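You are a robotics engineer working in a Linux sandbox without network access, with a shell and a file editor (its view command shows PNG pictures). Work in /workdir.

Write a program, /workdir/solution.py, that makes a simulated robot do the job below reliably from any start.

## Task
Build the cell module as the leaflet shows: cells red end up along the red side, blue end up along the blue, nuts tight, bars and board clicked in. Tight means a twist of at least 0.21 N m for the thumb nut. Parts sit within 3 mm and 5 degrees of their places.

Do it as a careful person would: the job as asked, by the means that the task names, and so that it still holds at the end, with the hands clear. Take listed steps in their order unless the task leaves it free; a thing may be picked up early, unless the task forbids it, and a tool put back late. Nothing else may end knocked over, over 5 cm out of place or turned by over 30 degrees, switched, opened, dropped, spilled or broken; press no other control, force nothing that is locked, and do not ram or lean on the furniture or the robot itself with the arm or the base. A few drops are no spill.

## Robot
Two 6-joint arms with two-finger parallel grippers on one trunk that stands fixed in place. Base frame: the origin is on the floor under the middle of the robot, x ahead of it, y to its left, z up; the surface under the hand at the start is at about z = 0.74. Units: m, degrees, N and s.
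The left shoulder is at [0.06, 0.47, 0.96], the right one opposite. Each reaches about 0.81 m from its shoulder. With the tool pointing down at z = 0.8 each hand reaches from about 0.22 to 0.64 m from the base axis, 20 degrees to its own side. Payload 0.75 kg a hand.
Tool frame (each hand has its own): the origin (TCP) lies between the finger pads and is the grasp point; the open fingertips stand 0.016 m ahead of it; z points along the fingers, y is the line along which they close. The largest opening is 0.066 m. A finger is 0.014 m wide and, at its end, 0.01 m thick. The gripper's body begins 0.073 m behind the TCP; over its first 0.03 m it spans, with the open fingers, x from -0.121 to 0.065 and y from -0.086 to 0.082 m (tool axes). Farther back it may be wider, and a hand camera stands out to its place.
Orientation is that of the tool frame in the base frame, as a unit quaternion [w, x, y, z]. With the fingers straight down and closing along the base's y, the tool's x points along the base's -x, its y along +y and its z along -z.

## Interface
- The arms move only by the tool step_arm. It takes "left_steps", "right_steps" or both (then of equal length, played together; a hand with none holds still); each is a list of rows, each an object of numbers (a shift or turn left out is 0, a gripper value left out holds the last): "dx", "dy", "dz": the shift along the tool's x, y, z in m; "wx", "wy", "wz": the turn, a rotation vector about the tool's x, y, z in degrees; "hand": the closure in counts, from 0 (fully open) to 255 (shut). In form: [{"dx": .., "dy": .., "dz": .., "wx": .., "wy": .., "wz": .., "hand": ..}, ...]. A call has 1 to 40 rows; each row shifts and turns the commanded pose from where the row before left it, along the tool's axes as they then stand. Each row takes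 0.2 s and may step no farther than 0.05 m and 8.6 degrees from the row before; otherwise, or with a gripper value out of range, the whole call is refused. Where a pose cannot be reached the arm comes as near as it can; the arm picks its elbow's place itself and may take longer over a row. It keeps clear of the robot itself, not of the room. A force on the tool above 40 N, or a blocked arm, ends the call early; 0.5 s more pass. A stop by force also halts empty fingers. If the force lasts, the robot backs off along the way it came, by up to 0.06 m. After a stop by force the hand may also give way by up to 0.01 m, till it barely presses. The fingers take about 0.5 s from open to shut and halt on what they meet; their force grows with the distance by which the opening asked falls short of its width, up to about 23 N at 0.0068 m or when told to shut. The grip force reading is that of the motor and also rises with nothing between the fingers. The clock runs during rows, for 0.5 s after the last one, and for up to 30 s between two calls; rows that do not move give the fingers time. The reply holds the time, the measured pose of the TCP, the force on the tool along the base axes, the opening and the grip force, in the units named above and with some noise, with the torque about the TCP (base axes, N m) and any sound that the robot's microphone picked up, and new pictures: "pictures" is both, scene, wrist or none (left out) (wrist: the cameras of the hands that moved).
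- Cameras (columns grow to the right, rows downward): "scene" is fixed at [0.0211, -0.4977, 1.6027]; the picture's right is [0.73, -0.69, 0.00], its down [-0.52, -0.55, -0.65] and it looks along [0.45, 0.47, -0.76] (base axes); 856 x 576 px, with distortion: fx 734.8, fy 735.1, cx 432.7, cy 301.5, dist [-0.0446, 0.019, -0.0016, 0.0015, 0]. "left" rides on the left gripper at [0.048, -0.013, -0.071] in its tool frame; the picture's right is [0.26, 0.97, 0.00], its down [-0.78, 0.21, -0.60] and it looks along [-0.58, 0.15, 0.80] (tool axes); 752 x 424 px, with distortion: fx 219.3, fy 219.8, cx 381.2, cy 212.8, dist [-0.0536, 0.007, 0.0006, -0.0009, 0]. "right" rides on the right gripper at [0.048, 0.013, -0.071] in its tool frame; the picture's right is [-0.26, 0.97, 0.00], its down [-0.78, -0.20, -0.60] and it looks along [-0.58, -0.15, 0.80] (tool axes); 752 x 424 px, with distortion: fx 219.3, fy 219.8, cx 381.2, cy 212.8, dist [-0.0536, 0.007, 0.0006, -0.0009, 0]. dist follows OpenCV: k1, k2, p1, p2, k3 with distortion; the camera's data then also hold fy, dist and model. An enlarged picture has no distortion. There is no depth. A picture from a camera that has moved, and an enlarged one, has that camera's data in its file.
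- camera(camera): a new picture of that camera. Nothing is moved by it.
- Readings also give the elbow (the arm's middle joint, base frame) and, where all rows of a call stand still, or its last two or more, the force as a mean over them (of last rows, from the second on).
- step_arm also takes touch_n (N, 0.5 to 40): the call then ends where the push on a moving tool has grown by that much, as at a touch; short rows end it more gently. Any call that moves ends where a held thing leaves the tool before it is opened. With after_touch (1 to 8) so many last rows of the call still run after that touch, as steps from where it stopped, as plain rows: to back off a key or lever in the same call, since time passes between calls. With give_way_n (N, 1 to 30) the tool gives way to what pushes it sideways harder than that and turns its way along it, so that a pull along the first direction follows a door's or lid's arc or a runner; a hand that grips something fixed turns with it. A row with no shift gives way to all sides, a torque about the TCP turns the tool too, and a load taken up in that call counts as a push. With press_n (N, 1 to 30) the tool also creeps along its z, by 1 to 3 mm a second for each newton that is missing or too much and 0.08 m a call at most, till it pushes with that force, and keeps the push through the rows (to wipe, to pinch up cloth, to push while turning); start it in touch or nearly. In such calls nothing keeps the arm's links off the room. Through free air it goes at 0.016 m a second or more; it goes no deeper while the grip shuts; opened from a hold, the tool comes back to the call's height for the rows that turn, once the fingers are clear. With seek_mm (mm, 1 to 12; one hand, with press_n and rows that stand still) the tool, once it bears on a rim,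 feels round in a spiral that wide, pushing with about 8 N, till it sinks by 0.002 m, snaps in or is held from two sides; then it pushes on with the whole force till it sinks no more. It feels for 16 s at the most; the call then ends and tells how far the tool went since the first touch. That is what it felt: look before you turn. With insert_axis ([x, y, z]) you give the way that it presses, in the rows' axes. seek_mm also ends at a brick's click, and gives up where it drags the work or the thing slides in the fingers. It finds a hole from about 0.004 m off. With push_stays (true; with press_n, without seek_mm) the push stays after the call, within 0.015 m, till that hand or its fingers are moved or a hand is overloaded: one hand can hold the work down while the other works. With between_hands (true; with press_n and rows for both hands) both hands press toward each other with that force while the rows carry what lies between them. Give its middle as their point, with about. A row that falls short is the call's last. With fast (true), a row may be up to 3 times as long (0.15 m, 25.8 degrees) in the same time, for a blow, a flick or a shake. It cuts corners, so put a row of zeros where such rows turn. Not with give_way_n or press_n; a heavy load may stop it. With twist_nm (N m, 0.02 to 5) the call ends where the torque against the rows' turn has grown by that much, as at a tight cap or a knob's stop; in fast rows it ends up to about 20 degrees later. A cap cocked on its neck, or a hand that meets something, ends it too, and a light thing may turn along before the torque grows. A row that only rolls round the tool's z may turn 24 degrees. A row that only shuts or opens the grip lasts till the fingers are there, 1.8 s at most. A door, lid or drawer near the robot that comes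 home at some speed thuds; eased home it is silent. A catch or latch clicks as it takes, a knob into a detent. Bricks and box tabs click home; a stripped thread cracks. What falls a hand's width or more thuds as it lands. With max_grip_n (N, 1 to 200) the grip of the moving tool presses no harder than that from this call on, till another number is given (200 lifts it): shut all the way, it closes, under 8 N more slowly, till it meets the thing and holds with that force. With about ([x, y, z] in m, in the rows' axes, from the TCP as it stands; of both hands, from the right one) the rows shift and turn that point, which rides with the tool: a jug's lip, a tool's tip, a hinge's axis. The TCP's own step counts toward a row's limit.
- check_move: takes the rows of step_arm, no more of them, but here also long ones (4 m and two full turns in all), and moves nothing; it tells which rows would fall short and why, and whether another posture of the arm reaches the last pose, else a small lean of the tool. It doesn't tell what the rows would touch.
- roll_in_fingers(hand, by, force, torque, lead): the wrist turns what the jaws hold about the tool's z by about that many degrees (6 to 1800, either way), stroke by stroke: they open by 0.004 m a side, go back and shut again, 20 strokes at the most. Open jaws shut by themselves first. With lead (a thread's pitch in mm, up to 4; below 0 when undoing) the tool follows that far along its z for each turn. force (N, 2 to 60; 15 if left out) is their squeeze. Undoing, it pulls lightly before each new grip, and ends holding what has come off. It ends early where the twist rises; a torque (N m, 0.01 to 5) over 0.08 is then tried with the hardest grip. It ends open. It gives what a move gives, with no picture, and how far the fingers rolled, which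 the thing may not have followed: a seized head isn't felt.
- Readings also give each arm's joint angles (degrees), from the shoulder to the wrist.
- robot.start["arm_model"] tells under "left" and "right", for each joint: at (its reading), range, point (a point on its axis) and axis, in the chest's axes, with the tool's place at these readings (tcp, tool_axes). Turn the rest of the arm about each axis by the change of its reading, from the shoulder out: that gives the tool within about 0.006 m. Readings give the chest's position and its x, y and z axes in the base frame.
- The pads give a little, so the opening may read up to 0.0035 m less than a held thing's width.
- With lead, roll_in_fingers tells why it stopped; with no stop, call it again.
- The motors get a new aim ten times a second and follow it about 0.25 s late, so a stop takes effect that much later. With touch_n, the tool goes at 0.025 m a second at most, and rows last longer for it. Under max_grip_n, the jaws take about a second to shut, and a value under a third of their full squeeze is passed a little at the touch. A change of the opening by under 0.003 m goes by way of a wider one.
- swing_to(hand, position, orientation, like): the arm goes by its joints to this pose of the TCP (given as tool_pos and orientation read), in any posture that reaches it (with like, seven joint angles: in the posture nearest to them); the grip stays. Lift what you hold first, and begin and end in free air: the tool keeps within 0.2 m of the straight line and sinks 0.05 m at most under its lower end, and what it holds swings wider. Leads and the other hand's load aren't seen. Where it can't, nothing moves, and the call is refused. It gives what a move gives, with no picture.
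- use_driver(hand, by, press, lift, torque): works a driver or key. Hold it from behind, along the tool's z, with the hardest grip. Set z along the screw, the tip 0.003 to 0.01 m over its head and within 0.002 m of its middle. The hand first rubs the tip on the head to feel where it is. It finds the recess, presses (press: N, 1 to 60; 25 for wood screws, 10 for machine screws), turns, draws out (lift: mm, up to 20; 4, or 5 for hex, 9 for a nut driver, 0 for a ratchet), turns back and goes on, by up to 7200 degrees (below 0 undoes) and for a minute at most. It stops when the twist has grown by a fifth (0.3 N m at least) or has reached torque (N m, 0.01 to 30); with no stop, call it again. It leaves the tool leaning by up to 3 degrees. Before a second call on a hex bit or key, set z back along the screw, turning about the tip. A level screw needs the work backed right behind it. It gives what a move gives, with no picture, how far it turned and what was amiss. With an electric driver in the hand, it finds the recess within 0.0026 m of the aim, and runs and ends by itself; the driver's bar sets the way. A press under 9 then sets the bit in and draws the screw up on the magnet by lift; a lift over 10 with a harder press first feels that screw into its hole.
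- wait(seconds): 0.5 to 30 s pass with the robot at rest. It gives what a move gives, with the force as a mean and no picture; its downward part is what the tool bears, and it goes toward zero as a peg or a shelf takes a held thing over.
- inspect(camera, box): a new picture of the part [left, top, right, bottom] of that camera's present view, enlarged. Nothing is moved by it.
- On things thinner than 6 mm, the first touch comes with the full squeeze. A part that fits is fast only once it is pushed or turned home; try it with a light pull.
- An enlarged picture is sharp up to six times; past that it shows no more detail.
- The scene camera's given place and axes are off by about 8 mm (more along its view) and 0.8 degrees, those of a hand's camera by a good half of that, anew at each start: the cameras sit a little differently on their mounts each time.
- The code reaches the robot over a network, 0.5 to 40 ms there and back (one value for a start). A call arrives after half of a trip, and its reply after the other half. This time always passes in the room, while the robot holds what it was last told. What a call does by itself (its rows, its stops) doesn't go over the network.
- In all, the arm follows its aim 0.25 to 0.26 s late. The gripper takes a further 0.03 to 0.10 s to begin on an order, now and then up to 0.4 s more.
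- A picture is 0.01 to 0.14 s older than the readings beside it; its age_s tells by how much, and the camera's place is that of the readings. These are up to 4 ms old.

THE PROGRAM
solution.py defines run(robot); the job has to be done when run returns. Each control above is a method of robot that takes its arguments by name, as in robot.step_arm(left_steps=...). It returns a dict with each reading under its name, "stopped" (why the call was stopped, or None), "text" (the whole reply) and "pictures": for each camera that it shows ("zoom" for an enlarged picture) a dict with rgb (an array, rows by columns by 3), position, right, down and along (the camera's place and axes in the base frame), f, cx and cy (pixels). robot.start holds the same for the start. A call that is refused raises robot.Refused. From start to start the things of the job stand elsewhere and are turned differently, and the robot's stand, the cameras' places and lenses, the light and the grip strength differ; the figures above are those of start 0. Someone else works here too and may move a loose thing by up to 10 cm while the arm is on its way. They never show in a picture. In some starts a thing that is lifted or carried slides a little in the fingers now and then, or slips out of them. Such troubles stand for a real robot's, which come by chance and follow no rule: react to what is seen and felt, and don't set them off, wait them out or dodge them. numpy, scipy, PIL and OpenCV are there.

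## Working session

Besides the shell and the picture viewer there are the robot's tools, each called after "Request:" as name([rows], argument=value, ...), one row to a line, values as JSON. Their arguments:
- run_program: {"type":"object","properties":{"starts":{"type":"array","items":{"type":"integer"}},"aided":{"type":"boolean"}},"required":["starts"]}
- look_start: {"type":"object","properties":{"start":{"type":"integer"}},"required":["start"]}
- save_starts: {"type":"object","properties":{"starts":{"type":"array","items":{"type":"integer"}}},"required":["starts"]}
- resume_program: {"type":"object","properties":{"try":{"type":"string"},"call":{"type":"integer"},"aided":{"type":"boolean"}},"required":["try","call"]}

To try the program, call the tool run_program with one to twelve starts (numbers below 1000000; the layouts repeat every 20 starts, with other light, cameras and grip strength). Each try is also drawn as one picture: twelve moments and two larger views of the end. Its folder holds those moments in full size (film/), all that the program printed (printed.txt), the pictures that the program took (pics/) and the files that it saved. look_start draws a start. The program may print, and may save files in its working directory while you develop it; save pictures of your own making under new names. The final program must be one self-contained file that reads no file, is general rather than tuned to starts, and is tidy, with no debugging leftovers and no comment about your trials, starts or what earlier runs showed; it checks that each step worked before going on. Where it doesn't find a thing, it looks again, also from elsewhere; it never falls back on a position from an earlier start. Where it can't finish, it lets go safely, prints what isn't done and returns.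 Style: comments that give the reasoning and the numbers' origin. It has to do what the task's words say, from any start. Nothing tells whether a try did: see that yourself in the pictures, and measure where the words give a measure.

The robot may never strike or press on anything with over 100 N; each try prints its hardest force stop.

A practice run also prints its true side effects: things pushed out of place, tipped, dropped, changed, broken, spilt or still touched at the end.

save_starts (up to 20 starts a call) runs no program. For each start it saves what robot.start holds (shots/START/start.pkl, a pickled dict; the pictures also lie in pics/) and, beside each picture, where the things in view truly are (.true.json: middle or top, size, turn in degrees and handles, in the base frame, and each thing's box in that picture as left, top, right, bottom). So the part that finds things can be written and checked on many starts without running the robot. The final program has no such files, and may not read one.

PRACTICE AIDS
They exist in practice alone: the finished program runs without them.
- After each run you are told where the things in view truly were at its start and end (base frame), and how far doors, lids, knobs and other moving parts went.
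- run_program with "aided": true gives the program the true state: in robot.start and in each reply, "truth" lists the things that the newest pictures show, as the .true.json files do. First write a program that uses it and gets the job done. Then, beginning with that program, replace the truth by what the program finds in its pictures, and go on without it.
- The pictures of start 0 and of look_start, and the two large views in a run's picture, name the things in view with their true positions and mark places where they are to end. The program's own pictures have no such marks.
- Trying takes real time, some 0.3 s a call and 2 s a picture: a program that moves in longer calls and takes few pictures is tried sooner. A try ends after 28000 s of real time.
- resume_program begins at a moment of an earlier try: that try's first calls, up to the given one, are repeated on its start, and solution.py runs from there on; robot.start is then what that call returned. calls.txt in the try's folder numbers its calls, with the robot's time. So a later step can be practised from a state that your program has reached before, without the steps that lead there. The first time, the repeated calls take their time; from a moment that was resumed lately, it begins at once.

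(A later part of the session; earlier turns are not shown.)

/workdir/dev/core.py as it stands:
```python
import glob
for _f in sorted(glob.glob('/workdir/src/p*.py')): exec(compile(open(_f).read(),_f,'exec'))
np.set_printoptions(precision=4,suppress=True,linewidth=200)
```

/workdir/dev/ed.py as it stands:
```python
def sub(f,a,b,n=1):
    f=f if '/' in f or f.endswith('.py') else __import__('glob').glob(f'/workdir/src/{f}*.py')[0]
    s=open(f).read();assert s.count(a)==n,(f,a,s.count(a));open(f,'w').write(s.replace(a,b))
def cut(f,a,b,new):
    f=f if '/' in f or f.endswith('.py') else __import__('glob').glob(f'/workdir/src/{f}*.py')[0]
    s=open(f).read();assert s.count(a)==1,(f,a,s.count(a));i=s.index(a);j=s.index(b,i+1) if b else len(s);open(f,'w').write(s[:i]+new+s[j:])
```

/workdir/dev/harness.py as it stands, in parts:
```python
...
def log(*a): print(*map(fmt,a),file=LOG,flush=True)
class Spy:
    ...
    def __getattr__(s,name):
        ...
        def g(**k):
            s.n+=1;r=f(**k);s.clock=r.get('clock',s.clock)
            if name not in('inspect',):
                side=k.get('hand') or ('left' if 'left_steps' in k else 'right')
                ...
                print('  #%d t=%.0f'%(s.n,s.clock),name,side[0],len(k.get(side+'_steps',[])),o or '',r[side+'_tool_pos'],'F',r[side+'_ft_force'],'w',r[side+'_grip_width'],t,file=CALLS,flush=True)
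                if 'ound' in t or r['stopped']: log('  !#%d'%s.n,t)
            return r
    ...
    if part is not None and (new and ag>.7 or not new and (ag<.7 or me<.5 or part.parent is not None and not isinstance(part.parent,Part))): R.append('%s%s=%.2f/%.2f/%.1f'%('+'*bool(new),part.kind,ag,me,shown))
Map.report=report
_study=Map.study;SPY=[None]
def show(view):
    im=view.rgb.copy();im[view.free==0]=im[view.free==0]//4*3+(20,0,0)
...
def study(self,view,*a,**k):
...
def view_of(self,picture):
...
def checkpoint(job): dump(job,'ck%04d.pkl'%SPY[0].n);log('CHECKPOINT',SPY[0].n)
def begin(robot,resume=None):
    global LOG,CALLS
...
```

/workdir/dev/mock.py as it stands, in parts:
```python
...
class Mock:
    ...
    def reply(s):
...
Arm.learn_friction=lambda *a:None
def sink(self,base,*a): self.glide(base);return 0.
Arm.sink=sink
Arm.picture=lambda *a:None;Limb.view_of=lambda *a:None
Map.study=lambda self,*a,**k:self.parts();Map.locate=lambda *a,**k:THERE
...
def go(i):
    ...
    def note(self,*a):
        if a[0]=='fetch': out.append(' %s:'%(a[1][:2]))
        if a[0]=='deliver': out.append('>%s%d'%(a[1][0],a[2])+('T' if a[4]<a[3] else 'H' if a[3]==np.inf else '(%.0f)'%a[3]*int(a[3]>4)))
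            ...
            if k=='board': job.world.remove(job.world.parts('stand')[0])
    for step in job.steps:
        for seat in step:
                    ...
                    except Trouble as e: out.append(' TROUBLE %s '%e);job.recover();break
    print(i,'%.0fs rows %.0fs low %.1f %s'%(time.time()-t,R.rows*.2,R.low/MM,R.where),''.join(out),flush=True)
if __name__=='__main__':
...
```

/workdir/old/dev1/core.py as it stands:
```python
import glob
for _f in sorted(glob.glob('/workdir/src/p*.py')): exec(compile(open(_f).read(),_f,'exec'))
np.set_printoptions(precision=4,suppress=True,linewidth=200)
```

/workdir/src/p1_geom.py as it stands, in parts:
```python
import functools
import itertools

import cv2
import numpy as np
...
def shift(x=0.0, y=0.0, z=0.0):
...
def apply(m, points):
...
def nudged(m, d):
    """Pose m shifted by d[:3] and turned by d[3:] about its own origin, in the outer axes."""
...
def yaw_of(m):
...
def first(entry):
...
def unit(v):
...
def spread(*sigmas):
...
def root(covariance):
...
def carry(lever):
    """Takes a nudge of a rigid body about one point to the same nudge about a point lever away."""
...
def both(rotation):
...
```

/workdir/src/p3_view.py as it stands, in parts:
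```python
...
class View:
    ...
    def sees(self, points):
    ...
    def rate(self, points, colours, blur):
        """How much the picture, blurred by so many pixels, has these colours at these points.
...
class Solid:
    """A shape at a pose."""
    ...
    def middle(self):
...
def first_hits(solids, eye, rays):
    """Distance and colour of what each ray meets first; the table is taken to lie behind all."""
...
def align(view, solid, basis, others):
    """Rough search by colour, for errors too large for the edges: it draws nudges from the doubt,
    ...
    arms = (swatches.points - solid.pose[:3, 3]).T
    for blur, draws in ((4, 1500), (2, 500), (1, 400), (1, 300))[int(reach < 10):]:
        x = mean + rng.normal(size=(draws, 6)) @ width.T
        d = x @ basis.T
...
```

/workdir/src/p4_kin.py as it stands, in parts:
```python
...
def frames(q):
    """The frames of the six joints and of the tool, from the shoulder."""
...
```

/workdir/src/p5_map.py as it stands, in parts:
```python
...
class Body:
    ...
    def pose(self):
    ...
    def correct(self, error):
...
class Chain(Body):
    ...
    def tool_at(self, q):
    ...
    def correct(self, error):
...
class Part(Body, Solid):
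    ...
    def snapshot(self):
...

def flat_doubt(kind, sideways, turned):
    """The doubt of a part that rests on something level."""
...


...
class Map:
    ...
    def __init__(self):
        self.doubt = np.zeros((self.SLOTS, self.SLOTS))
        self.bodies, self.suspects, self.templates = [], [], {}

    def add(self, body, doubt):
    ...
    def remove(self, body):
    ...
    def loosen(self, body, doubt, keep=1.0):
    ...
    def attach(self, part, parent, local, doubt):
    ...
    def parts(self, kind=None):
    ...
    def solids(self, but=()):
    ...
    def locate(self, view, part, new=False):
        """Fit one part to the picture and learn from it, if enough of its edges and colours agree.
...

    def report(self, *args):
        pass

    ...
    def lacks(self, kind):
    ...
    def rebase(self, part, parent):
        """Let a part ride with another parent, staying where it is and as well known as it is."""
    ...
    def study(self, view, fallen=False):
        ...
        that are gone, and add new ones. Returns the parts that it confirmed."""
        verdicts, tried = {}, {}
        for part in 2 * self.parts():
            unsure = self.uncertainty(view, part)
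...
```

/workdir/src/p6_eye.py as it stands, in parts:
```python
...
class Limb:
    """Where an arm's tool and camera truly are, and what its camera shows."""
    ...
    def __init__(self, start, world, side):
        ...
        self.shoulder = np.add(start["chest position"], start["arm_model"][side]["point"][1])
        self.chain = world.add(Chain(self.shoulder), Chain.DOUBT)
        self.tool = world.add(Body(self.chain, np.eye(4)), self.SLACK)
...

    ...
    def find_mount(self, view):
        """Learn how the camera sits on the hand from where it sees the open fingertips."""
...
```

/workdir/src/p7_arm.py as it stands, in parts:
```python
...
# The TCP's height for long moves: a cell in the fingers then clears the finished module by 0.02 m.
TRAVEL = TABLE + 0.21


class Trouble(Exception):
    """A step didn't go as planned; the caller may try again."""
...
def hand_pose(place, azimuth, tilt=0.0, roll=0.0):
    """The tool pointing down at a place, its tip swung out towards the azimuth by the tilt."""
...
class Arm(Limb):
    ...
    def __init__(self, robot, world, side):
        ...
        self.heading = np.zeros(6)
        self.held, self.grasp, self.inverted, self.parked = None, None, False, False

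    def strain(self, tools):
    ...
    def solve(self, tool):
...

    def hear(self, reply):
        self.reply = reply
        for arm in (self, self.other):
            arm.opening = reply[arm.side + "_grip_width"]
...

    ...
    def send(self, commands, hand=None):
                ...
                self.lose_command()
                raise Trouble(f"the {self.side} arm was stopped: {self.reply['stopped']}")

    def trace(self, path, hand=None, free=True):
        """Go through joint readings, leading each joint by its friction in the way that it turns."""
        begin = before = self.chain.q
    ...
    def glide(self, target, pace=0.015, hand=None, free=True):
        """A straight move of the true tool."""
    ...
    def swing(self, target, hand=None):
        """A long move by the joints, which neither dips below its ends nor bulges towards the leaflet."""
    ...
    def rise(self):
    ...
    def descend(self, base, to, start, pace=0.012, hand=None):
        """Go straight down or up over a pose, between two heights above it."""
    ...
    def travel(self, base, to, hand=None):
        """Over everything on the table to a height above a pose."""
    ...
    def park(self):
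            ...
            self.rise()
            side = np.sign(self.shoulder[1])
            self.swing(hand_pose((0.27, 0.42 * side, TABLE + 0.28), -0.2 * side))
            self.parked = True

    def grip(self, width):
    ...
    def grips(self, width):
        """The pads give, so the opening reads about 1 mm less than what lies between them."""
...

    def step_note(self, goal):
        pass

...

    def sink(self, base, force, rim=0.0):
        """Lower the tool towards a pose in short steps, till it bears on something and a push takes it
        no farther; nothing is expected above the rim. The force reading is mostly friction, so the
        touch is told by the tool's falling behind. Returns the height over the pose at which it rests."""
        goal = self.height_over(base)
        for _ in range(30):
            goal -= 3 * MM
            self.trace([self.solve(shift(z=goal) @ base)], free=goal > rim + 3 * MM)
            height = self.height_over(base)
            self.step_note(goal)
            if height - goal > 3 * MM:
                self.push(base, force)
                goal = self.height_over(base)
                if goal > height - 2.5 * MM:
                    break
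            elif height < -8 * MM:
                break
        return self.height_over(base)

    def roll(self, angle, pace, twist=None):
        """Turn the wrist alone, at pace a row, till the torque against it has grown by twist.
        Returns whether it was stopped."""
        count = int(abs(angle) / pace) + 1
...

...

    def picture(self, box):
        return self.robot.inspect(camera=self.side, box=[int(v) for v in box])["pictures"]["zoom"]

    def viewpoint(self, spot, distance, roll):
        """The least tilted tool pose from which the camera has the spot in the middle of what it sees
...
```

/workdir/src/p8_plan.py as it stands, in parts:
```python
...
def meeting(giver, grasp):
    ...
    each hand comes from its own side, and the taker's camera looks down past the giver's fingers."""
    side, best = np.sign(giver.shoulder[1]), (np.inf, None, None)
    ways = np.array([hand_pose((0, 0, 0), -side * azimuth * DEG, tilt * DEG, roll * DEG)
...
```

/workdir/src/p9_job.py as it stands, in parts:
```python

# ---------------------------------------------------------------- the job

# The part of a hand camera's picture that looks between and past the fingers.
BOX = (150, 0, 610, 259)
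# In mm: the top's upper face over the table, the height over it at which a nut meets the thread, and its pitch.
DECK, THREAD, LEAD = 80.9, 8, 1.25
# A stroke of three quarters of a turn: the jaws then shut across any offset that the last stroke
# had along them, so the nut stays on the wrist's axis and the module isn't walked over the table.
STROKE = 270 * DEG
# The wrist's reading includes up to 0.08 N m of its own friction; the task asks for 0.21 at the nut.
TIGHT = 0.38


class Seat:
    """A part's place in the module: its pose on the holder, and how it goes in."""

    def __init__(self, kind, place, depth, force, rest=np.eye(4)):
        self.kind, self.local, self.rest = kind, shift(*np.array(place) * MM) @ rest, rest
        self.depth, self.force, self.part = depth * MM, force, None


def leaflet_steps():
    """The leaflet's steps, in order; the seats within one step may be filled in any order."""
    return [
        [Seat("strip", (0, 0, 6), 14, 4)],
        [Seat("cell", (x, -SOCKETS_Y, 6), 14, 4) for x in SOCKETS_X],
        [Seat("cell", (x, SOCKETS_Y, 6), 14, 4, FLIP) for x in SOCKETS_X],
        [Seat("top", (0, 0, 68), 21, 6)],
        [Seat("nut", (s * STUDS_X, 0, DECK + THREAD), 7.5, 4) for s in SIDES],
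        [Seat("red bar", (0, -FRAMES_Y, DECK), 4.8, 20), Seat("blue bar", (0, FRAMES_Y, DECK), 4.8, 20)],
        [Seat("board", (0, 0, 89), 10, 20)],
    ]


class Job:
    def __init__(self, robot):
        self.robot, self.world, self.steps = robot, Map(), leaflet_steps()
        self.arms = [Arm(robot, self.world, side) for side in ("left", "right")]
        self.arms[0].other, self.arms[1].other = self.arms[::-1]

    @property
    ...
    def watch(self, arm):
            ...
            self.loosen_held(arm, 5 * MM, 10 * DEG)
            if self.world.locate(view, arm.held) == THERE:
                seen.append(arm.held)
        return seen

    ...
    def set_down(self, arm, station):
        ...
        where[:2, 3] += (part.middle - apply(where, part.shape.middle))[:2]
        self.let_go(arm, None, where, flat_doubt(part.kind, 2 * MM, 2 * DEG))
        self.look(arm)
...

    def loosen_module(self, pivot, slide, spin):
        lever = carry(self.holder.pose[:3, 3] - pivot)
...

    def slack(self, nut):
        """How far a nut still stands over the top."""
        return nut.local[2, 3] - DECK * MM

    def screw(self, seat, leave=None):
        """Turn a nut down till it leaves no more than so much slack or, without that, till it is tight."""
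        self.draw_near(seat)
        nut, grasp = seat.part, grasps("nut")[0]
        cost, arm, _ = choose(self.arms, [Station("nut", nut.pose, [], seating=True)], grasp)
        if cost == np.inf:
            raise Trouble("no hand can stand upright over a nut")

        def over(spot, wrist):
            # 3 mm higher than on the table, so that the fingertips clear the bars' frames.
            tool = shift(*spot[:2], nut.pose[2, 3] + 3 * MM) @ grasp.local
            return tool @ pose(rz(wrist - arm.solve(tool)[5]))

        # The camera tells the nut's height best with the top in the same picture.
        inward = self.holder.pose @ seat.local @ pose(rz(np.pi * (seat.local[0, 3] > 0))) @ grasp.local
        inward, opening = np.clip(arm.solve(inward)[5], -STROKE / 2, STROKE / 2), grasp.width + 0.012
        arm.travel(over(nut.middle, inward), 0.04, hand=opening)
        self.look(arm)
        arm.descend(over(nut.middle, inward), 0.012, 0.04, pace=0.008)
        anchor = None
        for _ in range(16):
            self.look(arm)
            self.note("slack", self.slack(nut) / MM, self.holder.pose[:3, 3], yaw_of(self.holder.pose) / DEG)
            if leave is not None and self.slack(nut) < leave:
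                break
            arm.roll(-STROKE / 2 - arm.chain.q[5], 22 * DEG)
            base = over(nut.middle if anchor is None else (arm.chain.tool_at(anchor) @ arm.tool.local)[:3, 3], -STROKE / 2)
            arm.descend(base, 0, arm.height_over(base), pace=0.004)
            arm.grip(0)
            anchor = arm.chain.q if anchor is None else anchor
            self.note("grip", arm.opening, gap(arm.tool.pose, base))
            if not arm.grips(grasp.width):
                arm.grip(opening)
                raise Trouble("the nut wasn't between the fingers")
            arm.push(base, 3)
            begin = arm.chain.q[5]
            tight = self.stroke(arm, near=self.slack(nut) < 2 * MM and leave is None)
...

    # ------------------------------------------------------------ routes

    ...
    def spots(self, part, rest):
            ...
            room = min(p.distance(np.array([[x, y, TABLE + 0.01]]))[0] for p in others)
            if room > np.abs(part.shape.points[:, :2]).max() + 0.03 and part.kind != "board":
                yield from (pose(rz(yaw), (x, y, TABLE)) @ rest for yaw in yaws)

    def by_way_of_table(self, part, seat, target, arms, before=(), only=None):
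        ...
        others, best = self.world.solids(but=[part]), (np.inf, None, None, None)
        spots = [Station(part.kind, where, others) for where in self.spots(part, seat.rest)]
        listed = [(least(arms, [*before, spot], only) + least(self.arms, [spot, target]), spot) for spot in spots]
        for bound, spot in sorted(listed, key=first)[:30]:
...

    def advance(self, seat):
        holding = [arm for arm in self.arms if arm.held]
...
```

```bash
cd /workdir
cp -r src old/src_019
cat > /tmp/e.py <<'E'
from ed import *
import re,glob
for f in glob.glob('/workdir/src/p*.py'):
    s=open(f).read()
    s=s.replace('def flat_doubt(kind, sideways, turned)','def flat_doubt(sideways, turned)')
    s=re.sub(r'flat_doubt\((part\.kind|kind|"holder"|"stand"), ','flat_doubt(',s)
    open(f,'w').write(s)
sub('p1','import itertools\n','import itertools\nimport re\n')
# wider rough search
sub('p3','''    for blur, draws in ((4, 1500), (2, 500), (1, 400), (1, 300))[int(reach < 10):]:
''','''    for blur, draws in ((4, int(np.clip(reach ** 2, 1500, 30000))), (2, 500), (1, 400), (1, 300))[int(reach < 10):]:
''')
sub('p5','''        self.bodies, self.suspects, self.templates = [], [], {}
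''','''        self.bodies, self.suspects, self.templates, self.verdicts = [], [], {}, {}
''')
sub('p5','''        verdicts, tried = {}, {}
''','''        self.verdicts = verdicts = {}
        tried = {}
''')
sub('p5','''    def report(self, *args):
''','''    def seek(self, view, part, slide):
        """Look for a member of the module up to about twice slide from where the map has it, and
        take the rest of the module along. Returns whether it was found."""
        base, basis = part.parent or part, root(flat_doubt(slide, 5 * slide))
        home, x = base.local, align(view, part.snapshot(), basis, self.solids(but=[part]))
        base.local = nudged(part.pose, basis @ x) @ inv(part.pose) @ home
        self.loosen(base, flat_doubt(9 * MM, 3 * DEG))
        found = self.locate(view, part) == THERE
        if not found:
            base.local = home
        return found

    def report(self, *args):
''')
sub('p7','''        self.held, self.grasp, self.inverted, self.parked = None, None, False, False
''','''        self.held, self.grasp, self.parked, self.snaps = None, None, False, 0
''')
sub('p7','''    def hear(self, reply):
        self.reply = reply
''','''    def listen(self, reply):
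        """A catch snaps as it takes and pops as it comes undone; the count tells how many hold."""
        heard = " ".join(re.findall(r"heard:.*", reply["text"]))
        self.snaps += heard.count("snap") - heard.count("pop")
        return reply

    def hear(self, reply):
        self.reply = self.listen(reply)
''')
sub('p7','''                raise Trouble(f"the {self.side} arm was stopped: {self.reply['stopped']}")
''','''                raise Trouble(f"the {self.side} arm was stopped: {self.reply['stopped']}")
            if self.held and self.empty():
                raise Trouble(f"the {self.held.kind} slipped out of the {self.side} hand")
''')
sub('p7','''    def step_note(self, goal):
''','''    def empty(self):
        return self.opening < 2 * MM

    def step_note(self, goal):
''')
cut('p7','    def sink(self','    def roll(','''    def sink(self, base, force, rim=0.0):
        """Lower the tool towards a pose in short steps, till something snaps in, or it bears on something
        and a push takes it no farther; nothing is expected above the rim. The force reading is mostly
        friction, so the touch is told by the tool's falling behind. Returns its height over the pose."""
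        goal, snaps = self.height_over(base), self.snaps
        for _ in range(30):
            goal -= 3 * MM
            self.trace([self.solve(shift(z=goal) @ base)], free=goal > rim + 3 * MM)
            height = self.height_over(base)
            self.step_note(goal)
            if height - goal > 3 * MM:
                for share in np.linspace(0, force, 2 + force // 7)[1:]:
                    if self.snaps <= snaps and self.height_over(base) > height - 2.5 * MM:
                        self.push(base, share)
                goal = self.height_over(base)
                if goal > height - 2.5 * MM:
                    break
            if self.snaps > snaps or height < -8 * MM:
                break
        return self.height_over(base)

''')
sub('p7','''        return self.robot.inspect(camera=self.side, box=[int(v) for v in box])["pictures"]["zoom"]
''','''        return self.listen(self.robot.inspect(camera=self.side, box=list(box)))["pictures"]["zoom"]
''')
E
PYTHONPATH=dev python /tmp/e.py
python - <<'E'
import re
s=open('/workdir/src/p9_job.py').read()
routes=s[s.index('    # ------------------------------------------------------------ routes'):s.index('    def advance(self, seat):')]
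near=s[s.index('    def loosen_module('):s.index('    def slack(self')]
head='''

# ---------------------------------------------------------------- the job

# The part of a hand camera's picture that looks between and past the fingers.
BOX = (150, 0, 610, 259)
# Spots on a hand's own side (x, y), with the camera's distance and the hand's roll for each. The first
# five cover the work area; the others look behind things and out to the table's edges.
SURVEY = ((0.37, 0.04, 0.36, 0), (0.6, 0.04, 0.36, 30), (0.57, 0.33, 0.35, -45), (0.38, 0.33, 0.36, -100),
          (0.45, 0.14, 0.3, 80))
SEARCH = SURVEY + ((0.28, 0.12, 0.3, -60), (0.3, 0.5, 0.34, 0), (0.55, 0.52, 0.34, 40), (0.7, 0.3, 0.32, 0),
                   (0.68, 0.1, 0.3, -50), (0.5, 0.0, 0.28, -90), (0.5, 0.25, 0.28, 100))
# In mm: the top's upper face over the table, the height over it at which a nut meets the thread, and its pitch.
DECK, THREAD, LEAD = 80.9, 8, 1.25
# A stroke of three quarters of a turn: the jaws then shut across any offset that the last stroke
# had along them, so the nut stays on the wrist's axis and the module isn't walked over the table.
STROKE = 270 * DEG
# In N m. The task asks for 0.21 at the nut, and the wrist's reading includes up to 0.15 of friction.
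# A weak grip may slip on the nut before TIGHT is read; a reading that stays over FIRM then has to do.
TIGHT, FIRM = 0.4, 0.3
CLICKING = ("red bar", "blue bar", "board")
# What a stop on the table adds to a route's cost.
DETOUR = 3


class Seat:
    """A part's place in the module: its pose on the holder, how far below its rim that lies (both
    given in mm), and the push in N that takes it home."""

    def __init__(self, kind, place, depth, force, rest=np.eye(4)):
        self.kind, self.local, self.rest = kind, shift(*np.array(place) * MM) @ rest, rest
        self.depth, self.force, self.part = depth * MM, force, None


def leaflet_steps():
    """The leaflet's steps, in order; the seats within one step may be filled in any order."""
    return {
        "cooling strip": [Seat("strip", (0, 0, 6), 14, 4)],
        "cells, red end up": [Seat("cell", (x, -SOCKETS_Y, 6), 14, 4) for x in SOCKETS_X],
        "cells, blue end up": [Seat("cell", (x, SOCKETS_Y, 6), 14, 4, FLIP) for x in SOCKETS_X],
        "top holder": [Seat("top", (0, 0, 68), 21, 6)],
        "nuts": [Seat("nut", (s * STUDS_X, 0, DECK + THREAD), 7.5, 4) for s in SIDES],
        "bars": [Seat("red bar", (0, -FRAMES_Y, DECK), 4.8, 18), Seat("blue bar", (0, FRAMES_Y, DECK), 4.8, 18)],
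        "board": [Seat("board", (0, 0, 89), 10, 18)],
    }


class Job:
    def __init__(self, robot):
        self.robot, self.world, self.steps = robot, Map(), leaflet_steps()
        self.arms = [Arm(robot, self.world, side) for side in ("left", "right")]
        self.arms[0].other, self.arms[1].other = self.arms[::-1]
        self.to_do, self.clues, self.shunned, self.missing = list(self.steps), [], [], 0

    @property
    def holder(self):
        if self.world.lacks("holder"):
            raise Trouble("the black holder isn't to be seen")
        return self.world.parts("holder")[0]

    def loose(self, kind):
        return [part for part in self.world.parts(kind) if part.parent is None]

    def filled(self, kinds):
        return [seat for step in self.steps.values() for seat in step if seat.part and seat.kind in kinds]

    def snaps(self):
        return sum(arm.snaps for arm in self.arms)

    def note(self, *words):
        pass

    def show(self, view):
        pass

    # ------------------------------------------------------------ looking

    def look(self, arm):
        return self.world.study(arm.view(), fallen=True)

    def look_at(self, arm, spot, distance, roll):
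        """Bring a camera over a spot on the table, if the arm can. Returns whether it did."""
        tool = arm.viewpoint(np.array([*spot[:2], TABLE]), distance, roll * arm.outward * DEG)
        if tool is not None:
            arm.travel(tool, 0, hand=None if arm.held else WIDEST)
        return tool is not None

    def nearest_arm(self, spot):
        return self.arms[int(spot[1] < 0)]

    def survey(self):
        """Each hand maps its half of the table, which also calibrates its arm and camera."""
        for arm in self.arms[::-1]:
            for n, (x, y, distance, roll) in enumerate(SURVEY):
                if self.look_at(arm, (x, arm.outward * y), distance, roll):
                    view = arm.view()
                    if n in (0, 3):
                        arm.find_mount(view)
                    self.world.study(view)

    def lacking(self):
        return sum(self.world.lacks(kind) for kind in SHAPES if kind != "leaflet")

    def search(self):
        """Look for what the map lacks: first where it was last known to be, then all over the table."""
        views = [(self.nearest_arm(spot), spot, 0.33, roll) for spot in self.clues for roll in (0, 80, -80)]
        arms = self.arms if self.clues and self.clues[0][1] > 0 else self.arms[::-1]
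        for places in (SEARCH[:len(SURVEY)], SEARCH[len(SURVEY):]):
            views += [(arm, (x, arm.outward * y), distance, roll) for arm in arms for x, y, distance, roll in places]
        self.clues = []
        for arm, spot, distance, roll in views:
            if self.lacking() and self.look_at(arm, spot, distance, roll):
                self.look(arm)
        self.missing = self.lacking()
        self.note("searched", [kind for kind in SHAPES if self.world.lacks(kind)])

    def watch(self, arm):
        """Look at the held part and at what lies under it. If it doesn't show where it was, it has
        slid in the fingers, so it is sought farther afield. Returns the view."""
        view = arm.view()
        if arm.held not in self.world.study(view, fallen=True):
            self.loosen_held(arm, 5 * MM, 10 * DEG)
            self.note("slid?", self.world.locate(view, arm.held))
        return view

    def check_module(self, arm):
        """Unless the last picture showed the module where the map has it, find it anew from above."""
        bodies = [self.holder] + [seat.part for seat in self.filled(["top"])]
        verdicts = [self.world.verdicts.get(part) for part in bodies]
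        members = [part for part, verdict in self.world.verdicts.items() if verdict == THERE and part.parent in bodies]
        if THERE in verdicts or len(members) > 2 * (GONE in verdicts):
            return
        for slide, roll in itertools.product((0.008, 0.025, 0.06), (0, 70)):
            if self.look_at(arm, self.holder.middle, 0.36, roll) and self.world.seek(arm.view(), bodies[-1], slide):
                self.look(arm)
                break
        raise Trouble("the module wasn't where it had been seen")

    # ------------------------------------------------------------ taking and leaving

    def approach(self, arm, part, way, opening):
        """Look at a part before the hand comes nearer: it may have been moved, or another put beside it."""
        where = part.middle
        self.look(arm)
        if part not in self.world.parts():
            self.clues.append(where)
            raise Trouble(f"the {part.kind} was no longer where it had been seen")
        if not clearance(Solid(hand_shape(round(opening / MM) - 4), part.pose @ way), self.world.solids(but=[part])):
            raise Trouble(f"there was no room for the fingers beside the {part.kind}")

    def take(self, arm, part, station, grasp):
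        tool = station.best(arm, grasp)[1]
        opening, way = grasp.opening(tool, station.where, True), inv(part.pose) @ tool
        arm.travel(tool, 0.11, hand=WIDEST)
        self.approach(arm, part, way, opening)
        arm.descend(part.pose @ way, 0.036, 0.11, hand=opening)
        self.approach(arm, part, way, opening)
        arm.descend(part.pose @ way, 0.008, 0.036, pace=0.008)
        arm.descend(part.pose @ way, 0, 0.008, pace=0.004)
        self.close_on(arm, part, grasp, opening)
        arm.descend(arm.tool.pose, 0.03, 0, pace=0.008)
        self.watch(arm)

    def close_on(self, arm, part, grasp, opening):
        """The jaws centre the part and square it up; along the pads it stays where it was."""
        ideal, pinch = inv(grasp.local), shift(*grasp.pinch)
        off = min((gap(inv(arm.tool.pose) @ part.pose @ same @ pinch, ideal @ pinch) for same in alike(part.kind)),
                  key=norm)
        arm.grip(0)
        self.note("took", part.kind, off, arm.opening)
        if not arm.grips(grasp.width):
            arm.grip(opening)
            raise Trouble(f"the {part.kind} wasn't between the fingers")
        arm.held, arm.grasp = part, grasp
        local = nudged(ideal @ pinch, off * (1, 0, 1, 0, 1, 0)) @ inv(pinch)
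        self.world.attach(part, arm.tool, local, np.zeros((6, 6)))
        self.loosen_held(arm, 1.2 * MM, 2.5 * DEG)

    def loosen_held(self, arm, slide, pivot):
        """A held part can slide along the pads and pivot between them; it gives little in other ways."""
        lever = carry(arm.held.local[:3, 3] - PINCH)
        twist = 0.8 if arm.held.kind.endswith("bar") else 0.15
        doubt = spread(slide, 0.15 * slide, slide, 0.15 * pivot, pivot, twist * pivot)
        self.world.loosen(arm.held, lever @ doubt @ lever.T)

    def let_go(self, arm, parent, where, doubt):
        """Leave the held part at a pose in the parent's frame."""
        arm.relax()
        part, arm.held = arm.held, None
        arm.grip(arm.grasp.width + 5.5 * MM)
        self.world.attach(part, parent, where, doubt)
        return part

    def set_down(self, arm, station):
        part = arm.held
        where = station.best(arm, arm.grasp)[1] @ inv(arm.grasp.local)
        arm.travel(where @ inv(part.local), 0.075)
        self.loosen_held(arm, MM, 2 * DEG)
        if not self.world.bare(self.watch(arm), Solid(part.shape, where)):
            self.shunned.append(where[:3, 3])
            raise Trouble(f"something lay where the {part.kind} was to be put down")
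        arm.descend(where @ inv(part.local), 6 * MM, 0.075)
        arm.sink(where @ inv(part.local), 2)
        where[:2, 3] += (part.middle - apply(where, part.shape.middle))[:2]
        self.let_go(arm, None, where, flat_doubt(2 * MM, 2 * DEG))
        arm.descend(arm.tool.pose, 0.035, 0, pace=0.008)
        self.look(arm)

    def hand_over(self, giver, grasp, offer, way):
        """Turn a part over: the other hand takes it from another side."""
        taker, part = giver.other, giver.held
        way, opening = giver.grasp.local @ way, min(grasp.width + 0.012, WIDEST)
        giver.travel(offer, 0)
        self.loosen_held(giver, MM, 2 * DEG)
        self.watch(giver)
        taker.parked = False
        taker.swing(part.pose @ way @ shift(z=-STANDOFF), hand=WIDEST)
        giver.offering = True
        try:
            for back in (0.04, 0.01):
                view = taker.view()
                self.world.locate(view, part)
                self.show(view)
                taker.glide(part.pose @ way @ shift(z=-back), pace=0.008, hand=opening)
            taker.glide(part.pose @ way, pace=0.004)
            self.close_on(taker, part, grasp, opening)
        finally:
            # Whichever hand is left without the part draws back, before the other moves.
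            giver.offering, idle = False, giver if taker.held else taker
            idle.held = None
            idle.grip(idle.opening + 0.009)
            idle.glide(idle.tool.pose @ shift(z=-0.05), pace=0.01, free=False)
            idle.park()

    def insert(self, arm, seat, station):
        """Steer the held part into its seat by sight; where it lands on the rim, lift it and aim anew."""
        part, local = arm.held, inv(self.holder.pose) @ station.best(arm, arm.grasp)[1] @ inv(arm.grasp.local)

        def aim(y=0.0):
            return self.holder.pose @ shift(y=y) @ local @ inv(part.local)

        def misfit():
            return both(self.holder.pose[:3, :3].T) @ gap(part.pose @ inv(seat.rest), self.holder.pose @ local @ inv(seat.rest))

        # A cell passes the ledge of the cooling strip's pad 3 mm out from its socket.
        aside = 3 * MM * np.sign(seat.local[1, 3]) if seat.kind == "cell" else 0
        high, low = 0.075 if seat.kind == "cell" else seat.depth + 0.04, seat.depth + 0.014
        arm.travel(aim(aside), high)
        self.loosen_held(arm, MM, 2 * DEG)
        self.watch(arm)
        self.check_module(arm)
        arm.descend(aim(aside), low, high)
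        for _ in range(8):
            self.watch(arm)
            arm.descend(aim(), seat.depth + 6 * MM, low, pace=0.004)
            self.note("above", misfit())
            self.misfit = misfit
            snaps = arm.snaps
            height = arm.sink(aim(), seat.force, seat.depth)
            self.misfit = None
            self.note("sunk", misfit(), arm.snaps - snaps)
            if arm.snaps > snaps:
                break
            arm.relax()
            self.world.loosen(self.holder, flat_doubt(MM, 0.7 * DEG))
            self.loosen_held(arm, 0.7 * MM, 2 * DEG)
            self.watch(arm)
            self.note("seen", misfit())
            if misfit()[2] < 3 * MM and seat.kind not in CLICKING:
                break
            arm.descend(aim(), low + 0.01, height, pace=0.004)
            arm.descend(aim(), low, low + 0.01, pace=0.004)
        else:
            raise Trouble(f"the {seat.kind} wouldn't go in")
        seat.part = self.let_go(arm, self.holder, local, spread(*[0.5 * MM] * 3, DEG, DEG, 0.5 * DEG))
        arm.descend(arm.tool.pose, 0.035, 0, pace=0.008)
        self.look(arm)
        self.note("left", misfit(), "verdict", self.world.verdicts.get(part), self.snaps())

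    # ------------------------------------------------------------ the nuts

'''
nuts='''    def slack(self, nut):
        """How far a nut still stands over the top."""
        return nut.local[2, 3] - DECK * MM

    def screw(self, seat, leave=None):
        """Turn a nut down till it leaves no more than so much slack or, without that, till it is tight."""
        self.draw_near(seat)
        nut, grasp = seat.part, grasps("nut")[0]
        cost, arm, _ = choose(self.arms, [Station("nut", nut.pose, [], seating=True)], grasp)
        if cost == np.inf:
            raise Trouble("no hand can stand upright over a nut")

        def over(spot, wrist):
            # 3 mm higher than on the table, so that the fingertips clear the bars' frames.
            tool = shift(*spot[:2], nut.pose[2, 3] + 3 * MM) @ grasp.local
            return tool @ pose(rz(wrist - arm.solve(tool)[5]))

        # The camera tells the nut's height best with the top in the same picture.
        inward = self.holder.pose @ seat.local @ pose(rz(np.pi * (seat.local[0, 3] > 0))) @ grasp.local
        inward, opening = np.clip(arm.solve(inward)[5], -STROKE / 2, STROKE / 2), grasp.width + 0.012
        arm.travel(over(nut.middle, inward), 0.04, hand=opening)
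        self.look(arm)
        self.check_module(arm)
        arm.descend(over(nut.middle, inward), 0.012, 0.04, pace=0.008)
        anchor = None
        for _ in range(16):
            self.look(arm)
            self.note("slack", self.slack(nut) / MM, self.holder.pose[:3, 3], yaw_of(self.holder.pose) / DEG)
            if leave is not None and self.slack(nut) < leave:
                return
            arm.roll(-STROKE / 2 - arm.chain.q[5], 22 * DEG)
            spot = nut.middle if anchor is None else (arm.chain.tool_at(anchor) @ arm.tool.local)[:3, 3]
            base = over(spot, -STROKE / 2)
            arm.descend(base, 0, arm.height_over(base), pace=0.004)
            arm.grip(0)
            anchor = arm.chain.q if anchor is None else anchor
            self.note("grip", arm.opening, gap(arm.tool.pose, base))
            if not arm.grips(grasp.width):
                arm.grip(opening)
                raise Trouble("the nut wasn't between the fingers")
            begin = arm.chain.q[5]
            tight = self.stroke(arm, base, near=self.slack(nut) < 2 * MM and leave is None)
            nut.correct(np.r_[0, 0, -LEAD * MM * (arm.chain.q[5] - begin) / (2 * np.pi), 0, 0, 0])
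            self.world.loosen(nut, spread(0, 0, 0.5 * MM, 0, 0, 0))
            self.loosen_module(nut.pose[:3, 3], MM, (4 if tight else 1) * DEG)
            arm.relax()
            arm.grip(opening)
            arm.descend(arm.tool.pose, 0.013, 0, pace=0.006)
            arm.roll(inward - arm.chain.q[5], 22 * DEG)
            if tight:
                self.look(arm)
                self.note("done", self.slack(nut) / MM, self.holder.pose[:3, 3], yaw_of(self.holder.pose) / DEG)
                # The camera tells the slack to about a millimetre.
                if self.slack(nut) < 2 * MM:
                    return
                raise Trouble("a nut jammed on its way down")
        raise Trouble("a nut wouldn't run down")

    def stroke(self, arm, base, near):
        """Turn the gripped nut by one stroke. While it runs free, that goes in one sweep, under a light
        push that starts the thread; after that in short steps, reading the twist. Returns whether it is tight."""
        if not near:
            arm.push(base, 3)
            if not arm.roll(STROKE, 15 * DEG, 0.15):
                return False
        height, firm = arm.height_over(base), 0
        while arm.chain.q[5] < STROKE / 2:
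            arm.roll((8 if arm.twist() < 0.18 else 3) * DEG, 4.1 * DEG)
            self.note("  ", arm.chain.q[5] / DEG, arm.twist())
            firm += arm.twist() > FIRM
            # Pads that slip on the nut also let the hand sink, and it must stay over the bars' frames.
            sunk = height - arm.height_over(base) > 2.5 * MM
            if arm.twist() > TIGHT or firm > 20 or sunk:
                self.note("firm", firm, height, arm.height_over(base))
                return arm.twist() > TIGHT or firm > 2
        return False

'''
tail='''    # ------------------------------------------------------------ the whole of it

    def recover(self):
        """After a trouble: forget what has fallen from a hand, and lift the hands clear."""
        for arm in self.arms:
            if arm.held:
                arm.grip(0)
                if arm.empty():
                    self.clues.append(arm.held.middle)
                    self.world.remove(arm.held)
                    arm.held = None
            arm.rise()

    def persist(self, action, *arguments, tries=5):
        """Do something, and after a trouble recover and do it again."""
        for attempt in range(tries):
            try:
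                if attempt:
                    self.recover()
                return action(*arguments)
            except (Trouble, self.robot.Refused) as trouble:
                self.note("TROUBLE", trouble)
                last = trouble
        raise Trouble(str(last))

    def advance(self, seat):
        holding = [arm for arm in self.arms if arm.held]
        if holding:
            return self.deliver(holding[0], seat)
        self.missing = min(self.missing, self.lacking())
        if self.lacking() > self.missing or not self.loose(seat.kind):
            self.search()
        self.fetch(seat)

    def fill(self, seat):
        """A part takes five legs at the most; the others are for one that slips out on the way."""
        for _ in range(20):
            if seat.part:
                return
            self.mark()
            self.persist(self.advance, seat)
        raise Trouble(f"the {seat.kind} didn't get to its seat")

    def mark(self):
        pass

    def click_in(self, seat):
        """Each of these parts has to have snapped once more than it has popped. Where the count is
        short, they are taken out and put in again, the latest first."""
        self.fill(seat)
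        filled = self.filled(CLICKING)
        for suspect in [seat] * 2 + filled[::-1]:
            if self.snaps() < len(filled):
                self.world.rebase(suspect.part, None)
                suspect.part = None
                self.fill(suspect)
        if self.snaps() < len(filled):
            raise Trouble(f"the {seat.kind} wouldn't stay clicked in")

    def fasten(self, one, other):
        """One nut alone would tip the top up at the far stud, so the first is left a turn short till the
        second is tight. Tightening either adds to the load on both; the last pass proves it."""
        for seat, leave in ((one, 1.3 * MM), (other, None), (one, None), (other, None)):
            self.fill(seat)
            self.mark()
            self.persist(self.screw, seat, leave)

    def build(self):
        self.persist(self.survey)
        while self.to_do:
            seats = self.steps[self.to_do[0]]
            if seats[0].kind == "nut":
                self.fasten(*seats)
            for seat in seats:
                (self.click_in if seat.kind in CLICKING else self.fill)(seat)
            self.to_do.pop(0)

    def put_away(self):
        """Leave on the table whatever a hand still holds, and take both hands out of the way."""
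        self.recover()
        for arm in self.arms:
            if arm.held:
                others = self.world.solids(but=[arm.held])
                spots = [Station(arm.held.kind, where, others) for rest, _, _ in RESTS[arm.held.kind]
                         for where in self.spots(arm.held, rest)]
                spots.sort(key=lambda spot: least([arm], [spot], arm.grasp))
                spot = next((spot for spot in spots if spot.best(arm, arm.grasp)[0] < np.inf), None)
                if spot:
                    self.set_down(arm, spot)
        for arm in self.arms:
            arm.park()


def run(robot):
    job = Job(robot)
    for stage in (job.build, functools.partial(job.persist, job.put_away)):
        try:
            stage()
        except Trouble as trouble:
            print(f"Stopped: {trouble}.")
    print("Not done: " + "; ".join(job.to_do) + "." if job.to_do else "The module is built.")
'''
routes=routes.replace('''            if room > np.abs(part.shape.points[:, :2]).max() + 0.03 and part.kind != "board":
''','''            room = min([room] + [np.hypot(x - spot[0], y - spot[1]) - 0.03 for spot in self.shunned])
            if room > np.abs(apply(rest, part.shape.points)[:, :2]).max() + 0.03:
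''').replace('''        spots = [Station(part.kind, where, others) for where in self.spots(part, seat.rest)]
''','''        # The board can't stand by itself.
        spots = [Station(part.kind, where, others) for where in self.spots(part, seat.rest) if part.kind != "board"]
''')
open('/workdir/src/p9_job.py','w').write(head+near+nuts+routes+tail)
E
cat > /tmp/e.py <<'E'
from ed import *
sub('p9','''BOX = (150, 0, 610, 259)
''','')
sub('p9','''# The part of a hand camera's picture that looks between and past the fingers.
''','')
sub('p9','''            self.note("slid?", self.world.locate(view, arm.held))
''','''            self.world.locate(view, arm.held)
            self.note("slid?", gap(arm.held.local, inv(arm.grasp.local)))
''')
sub('p7','''TRAVEL = TABLE + 0.21
''','''TRAVEL = TABLE + 0.21
# The part of a hand camera's picture that looks between and past the fingers.
BOX = [150, 0, 610, 259]
''')
cut('p7','    def picture(self, box):','    def viewpoint','''    def view(self):
        return self.view_of(self.listen(self.robot.inspect(camera=self.side, box=BOX))["pictures"]["zoom"])

''')
sub('p7','''            side = np.sign(self.shoulder[1])
            self.swing(hand_pose((0.27, 0.42 * side, TABLE + 0.28), -0.2 * side))
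''','''            self.swing(hand_pose((0.27, 0.42 * self.outward, TABLE + 0.28), -0.2 * self.outward))
''')
sub('p6','''        self.chain = world.add(''','''        self.outward = np.sign(self.shoulder[1])
        self.chain = world.add(''')
sub('p8','side, best = np.sign(giver.shoulder[1]), (np.inf','side, best = giver.outward, (np.inf')
sub('p5','''    def report(self, *args):
''','''    def bare(self, view, solid):
        """Whether the picture shows nothing but table where a solid would stand, and 10 mm round it."""
        steps = np.arange(-0.1, 0.1, 3 * MM)
        points = np.stack(np.meshgrid(solid.middle[0] + steps, solid.middle[1] + steps, TABLE), -1).reshape(-1, 3)
        points = points[solid.distance(points) < 0.01]
        hidden = first_hits(self.solids(), view.eye, unit(points - view.eye))[0] < np.inf
        points = points[view.sees(points) & ~hidden]
        share = (view.rate(points, WOOD, 2) > 0.25).mean() if len(points) else 1
        self.report_bare(share, len(points))
        return share > 0.75

    def report_bare(self, *args):
        pass

    def report(self, *args):
''')
sub('dev/harness.py','Map.report=report\n','Map.report=report\nMap.report_bare=lambda s,*a:log("   bare",*a)\n')
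sub('dev/harness.py','''def begin(robot,resume=None):''','''Job.mark=lambda self:checkpoint(self)
def whole(robot,resume=None):
    job=begin(robot,resume)
    if resume: Job.survey=lambda self:None
    for stage in (job.build,functools.partial(job.persist,job.put_away)):
        try: stage()
        except Trouble as t: log('STOPPED',t);print('Stopped',t)
        except Exception: log(traceback.format_exc());print('CRASH')
    log('END',job.to_do,job.snaps(),'cpu %.0f'%time.process_time());print('left',job.to_do)
def begin(robot,resume=None):''')
sub('dev/harness.py','''            if name not in('inspect',):''','''            if name=='inspect' and 'heard' in r['text']: log('  !#%d'%s.n,'inspect',re.findall('heard.*',r['text']))
            if name not in('inspect',):''')
sub('dev/harness.py',"if 'ound' in t or","if 'heard' in t or")
sub('dev/mock.py','Arm.picture=lambda *a:None;Limb.view_of=lambda *a:None','Arm.view=lambda *a:None;Map.bare=lambda *a:True;Job.check_module=lambda *a:None;Job.screw=lambda s,seat,l:s.draw_near(seat)\nArm.roll=lambda *a:None')
sub('dev/mock.py','def sink(self,base,*a): self.glide(base);return 0.','def sink(self,base,force,*a): self.glide(base);self.snaps+=force>10;return 0.')
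cut('dev/mock.py','    for step in job.steps:','    print(i,','''    Job.survey=Job.search=lambda s:None
    _f=Job.fill
    def fill(s,seat): R.kind=seat.kind;_f(s,seat)
    Job.fill=fill
    try: job.build();job.put_away()
    except Trouble as e: out.append(' STOP %s '%e)
    Job.fill=_f
''')
sub('dev/mock.py',"        if a[0]=='fetch':","        if a[0]=='TROUBLE': out.append(' !%s '%a[1])\n        if a[0]=='fetch':")
E
PYTHONPATH=dev python /tmp/e.py; cd dev; (CHECK=1 timeout 550 python mock.py 0 1 2 3 4 5 6 7 8 9 > /tmp/m1 2>&1 & CHECK=1 timeout 550 python mock.py 10 11 12 13 14 15 16 17 18 19 > /tmp/m2 2>&1; wait); cat /tmp/m1 /tmp/m2
```

```text
0 59s rows 435s low 2.7 insert:cell  st:>l-8 ce:>r16 ce:>l16 ce:>l8 ce:>l0 ce:>l0H>r0 ce:>l0H>r0 ce:>l0H>r0 ce:>r16H>l0 to:>r0 nu:>r0 nu:>r0 re:>r0 bl:>r0 bo:>r0
1 56s rows 440s low 2.7 let_go:cell  st:>r0 ce:>l0 ce:>l0 ce:>l0 ce:>l0 ce:>l0H>r16 ce:>l0H>r8 ce:>l0H>r8 ce:>l0H>r0 to:>r8 nu:>l0 nu:>r0 re:>r0 bl:>r16 bo:>r16
2 64s rows 594s low 0.4 let_go:cell  st:>l32T st:>r-8 ce:>l16 ce:>l24(5) ce:>l0T ce:>r0 ce:>l0T ce:>r0 ce:>l0H>r0 ce:>l0H>r0 ce:>l0H>r0 ce:>r52H>l0T ce:>r0 to:>r0 nu:>r8T nu:>r0 nu:>r40T nu:>r0 re:>r0 bl:>r0 bo:>r8
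3 44s rows 465s low 0.8 let_go:cell  st:>l24T st:>r-16 ce:>r8 ce:>r16 ce:>r16 ce:>r24(6) ce:>l0H>r0 ce:>l0H>r0 ce:>l0H>r0 ce:>l0H>r0 to:>r0 nu:>r0 nu:>r8T nu:>r0 re:>r0 bl:>r0 bo:>r16
4 76s rows 631s low 0.1 draw_near:nut  st:>l-16 ce:>l0 ce:>l0 ce:>l0 ce:>l0 ce:>l0H>r-16(4) ce:>l0H>r0T ce:>l0 ce:>l0H>r0T ce:>l0 ce:>l8H>r0T ce:>l0 to:>r16 nu:>r8T nu:>l0 nu:>r32T nu:>l0 re:>r8 bl:>r24(4) bo:>l40(9)
5 71s rows 512s low 0.3 insert:cell  st:>l32(14) ce:>r16 ce:>l16T ce:>r16 ce:>r24(5) ce:>l16T ce:>r16 ce:>l0H>r0 ce:>l0H>r0 ce:>l0H>r0 ce:>l0H>r0 to:>r0 nu:>r0 nu:>r0 re:>r0 bl:>r8 bo:>r8
6 65s rows 525s low 3.0 insert:cell  st:>r0 ce:>r16 ce:>l0T ce:>r0 ce:>l0T ce:>r0 ce:>l0T ce:>r0 ce:>l0H>r0 ce:>l0H>r0 ce:>l0H>r0 ce:>l46H>r0 to:>r0 nu:>r0 nu:>r0 re:>r0 bl:>r0 bo:>r24
7 55s rows 421s low 2.4 insert:cell  st:>r-16 ce:>r16 ce:>l16(5) ce:>l16 ce:>l8 ce:>l0H>r0 ce:>l0H>r0 ce:>l0H>r0 ce:>l32H>r0 to:>r0 nu:>r0 nu:>r0 re:>r0 bl:>r0 bo:>r0
10 78s rows 551s low 2.5 let_go:cell  st:>r-16 ce:>r16 ce:>l0T ce:>r0 ce:>l0T ce:>r0 ce:>l0T ce:>r0 ce:>l0H>r0 ce:>l0H>r0 ce:>l0H>r0 ce:>l32H>r0 to:>r0 nu:>r0 nu:>r8T nu:>r0 re:>r0 bl:>r-8 bo:>r8
11 65s rows 504s low 0.3 let_go:cell  st:>l32T st:>l-16 ce:>l8 ce:>l16 ce:>l24(5) ce:>l0T ce:>r8 ce:>l0H>r0 ce:>l0H>r0 ce:>l0H>r0 ce:>l0H>r0 to:>r0 nu:>r0 nu:>r24T nu:>r0 re:>r0 bl:>r0 bo:>r16
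12 51s rows 456s low 0.3 let_go:cell  st:>l32T st:>l-16(5) ce:>l8 ce:>l16 ce:>l16 ce:>l24(5) ce:>l0H>r0 ce:>l0H>r0 ce:>l0H>r0 ce:>l0H>r0 to:>r0 nu:>r0 nu:>r8T nu:>r0 re:>r0 bl:>r8 bo:>r0
13 62s rows 514s low 1.3 take:nut  st:>l32T st:>r-16 ce:>l0 ce:>l0 ce:>l0 ce:>l0 ce:>l0H>r24 ce:>l0H>r16 ce:>l0H>r8 ce:>l16H>r0 to:>r16 nu:>l32T nu:>l0 nu:>r16T nu:>r0 re:>r16(5) bl:>r24(5) bo:>r40(9)
14 69s rows 481s low 0.3 let_go:cell  st:>l-24(7) ce:>r16 ce:>l16 ce:>l24(4) ce:>l8T ce:>r8 ce:>l0H>r0 ce:>l0H>r0 ce:>l0H>r0 ce:>l0H>r0 to:>r0 nu:>r0 nu:>r16T nu:>r0 re:>r0 bl:>r0 bo:>r52(14)
15 59s rows 444s low 2.7 insert:cell  st:>l-16 ce:>l0 ce:>r0 ce:>l0 ce:>l8 ce:>l0H>r0 ce:>l0H>r0 ce:>l0H>r0 ce:>l0H>r0 to:>r0 nu:>r0 nu:>r0 re:>r0 bl:>r0 bo:>r24(4)
16 66s rows 436s low 2.9 insert:cell  st:>l24T st:>l0 ce:>l0 ce:>l0 ce:>l8 ce:>l8 ce:>l0H>r0 ce:>l0H>r0 ce:>l0H>r0 ce:>l0H>r0 to:>r0 nu:>r0 nu:>r0 re:>r-8 bl:>r0 bo:>r32(6)
17 58s rows 430s low 0.3 let_go:cell  st:>r8T st:>r-8 ce:>r0 ce:>r16 ce:>r16 ce:>r24(5) ce:>l0H>r0 ce:>l0H>r0 ce:>l0H>r0 ce:>l0H>r0 to:>r0 nu:>r0 nu:>r0 re:>r0 bl:>r0 bo:>r0
```

```bash
cd /workdir; cat > solution.py <<'E'
import sys
sys.path.insert(0,'/workdir/dev')
from harness import whole
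def run(robot): whole(robot)
E
cat > dev/S <<'E'
#!/bin/bash
# summary of a run: troubles, sounds, end
for d in /workdir/runs/$1_start*; do echo "== $(basename $d)"; grep -E "TROUBLE|STOPPED|END|Error|searched|pop|crack|thud|drawn" $d/log.txt | cut -c1-${2:-150} | head -${3:-14}; done
E
chmod +x dev/S
```

```text
(no output)
```

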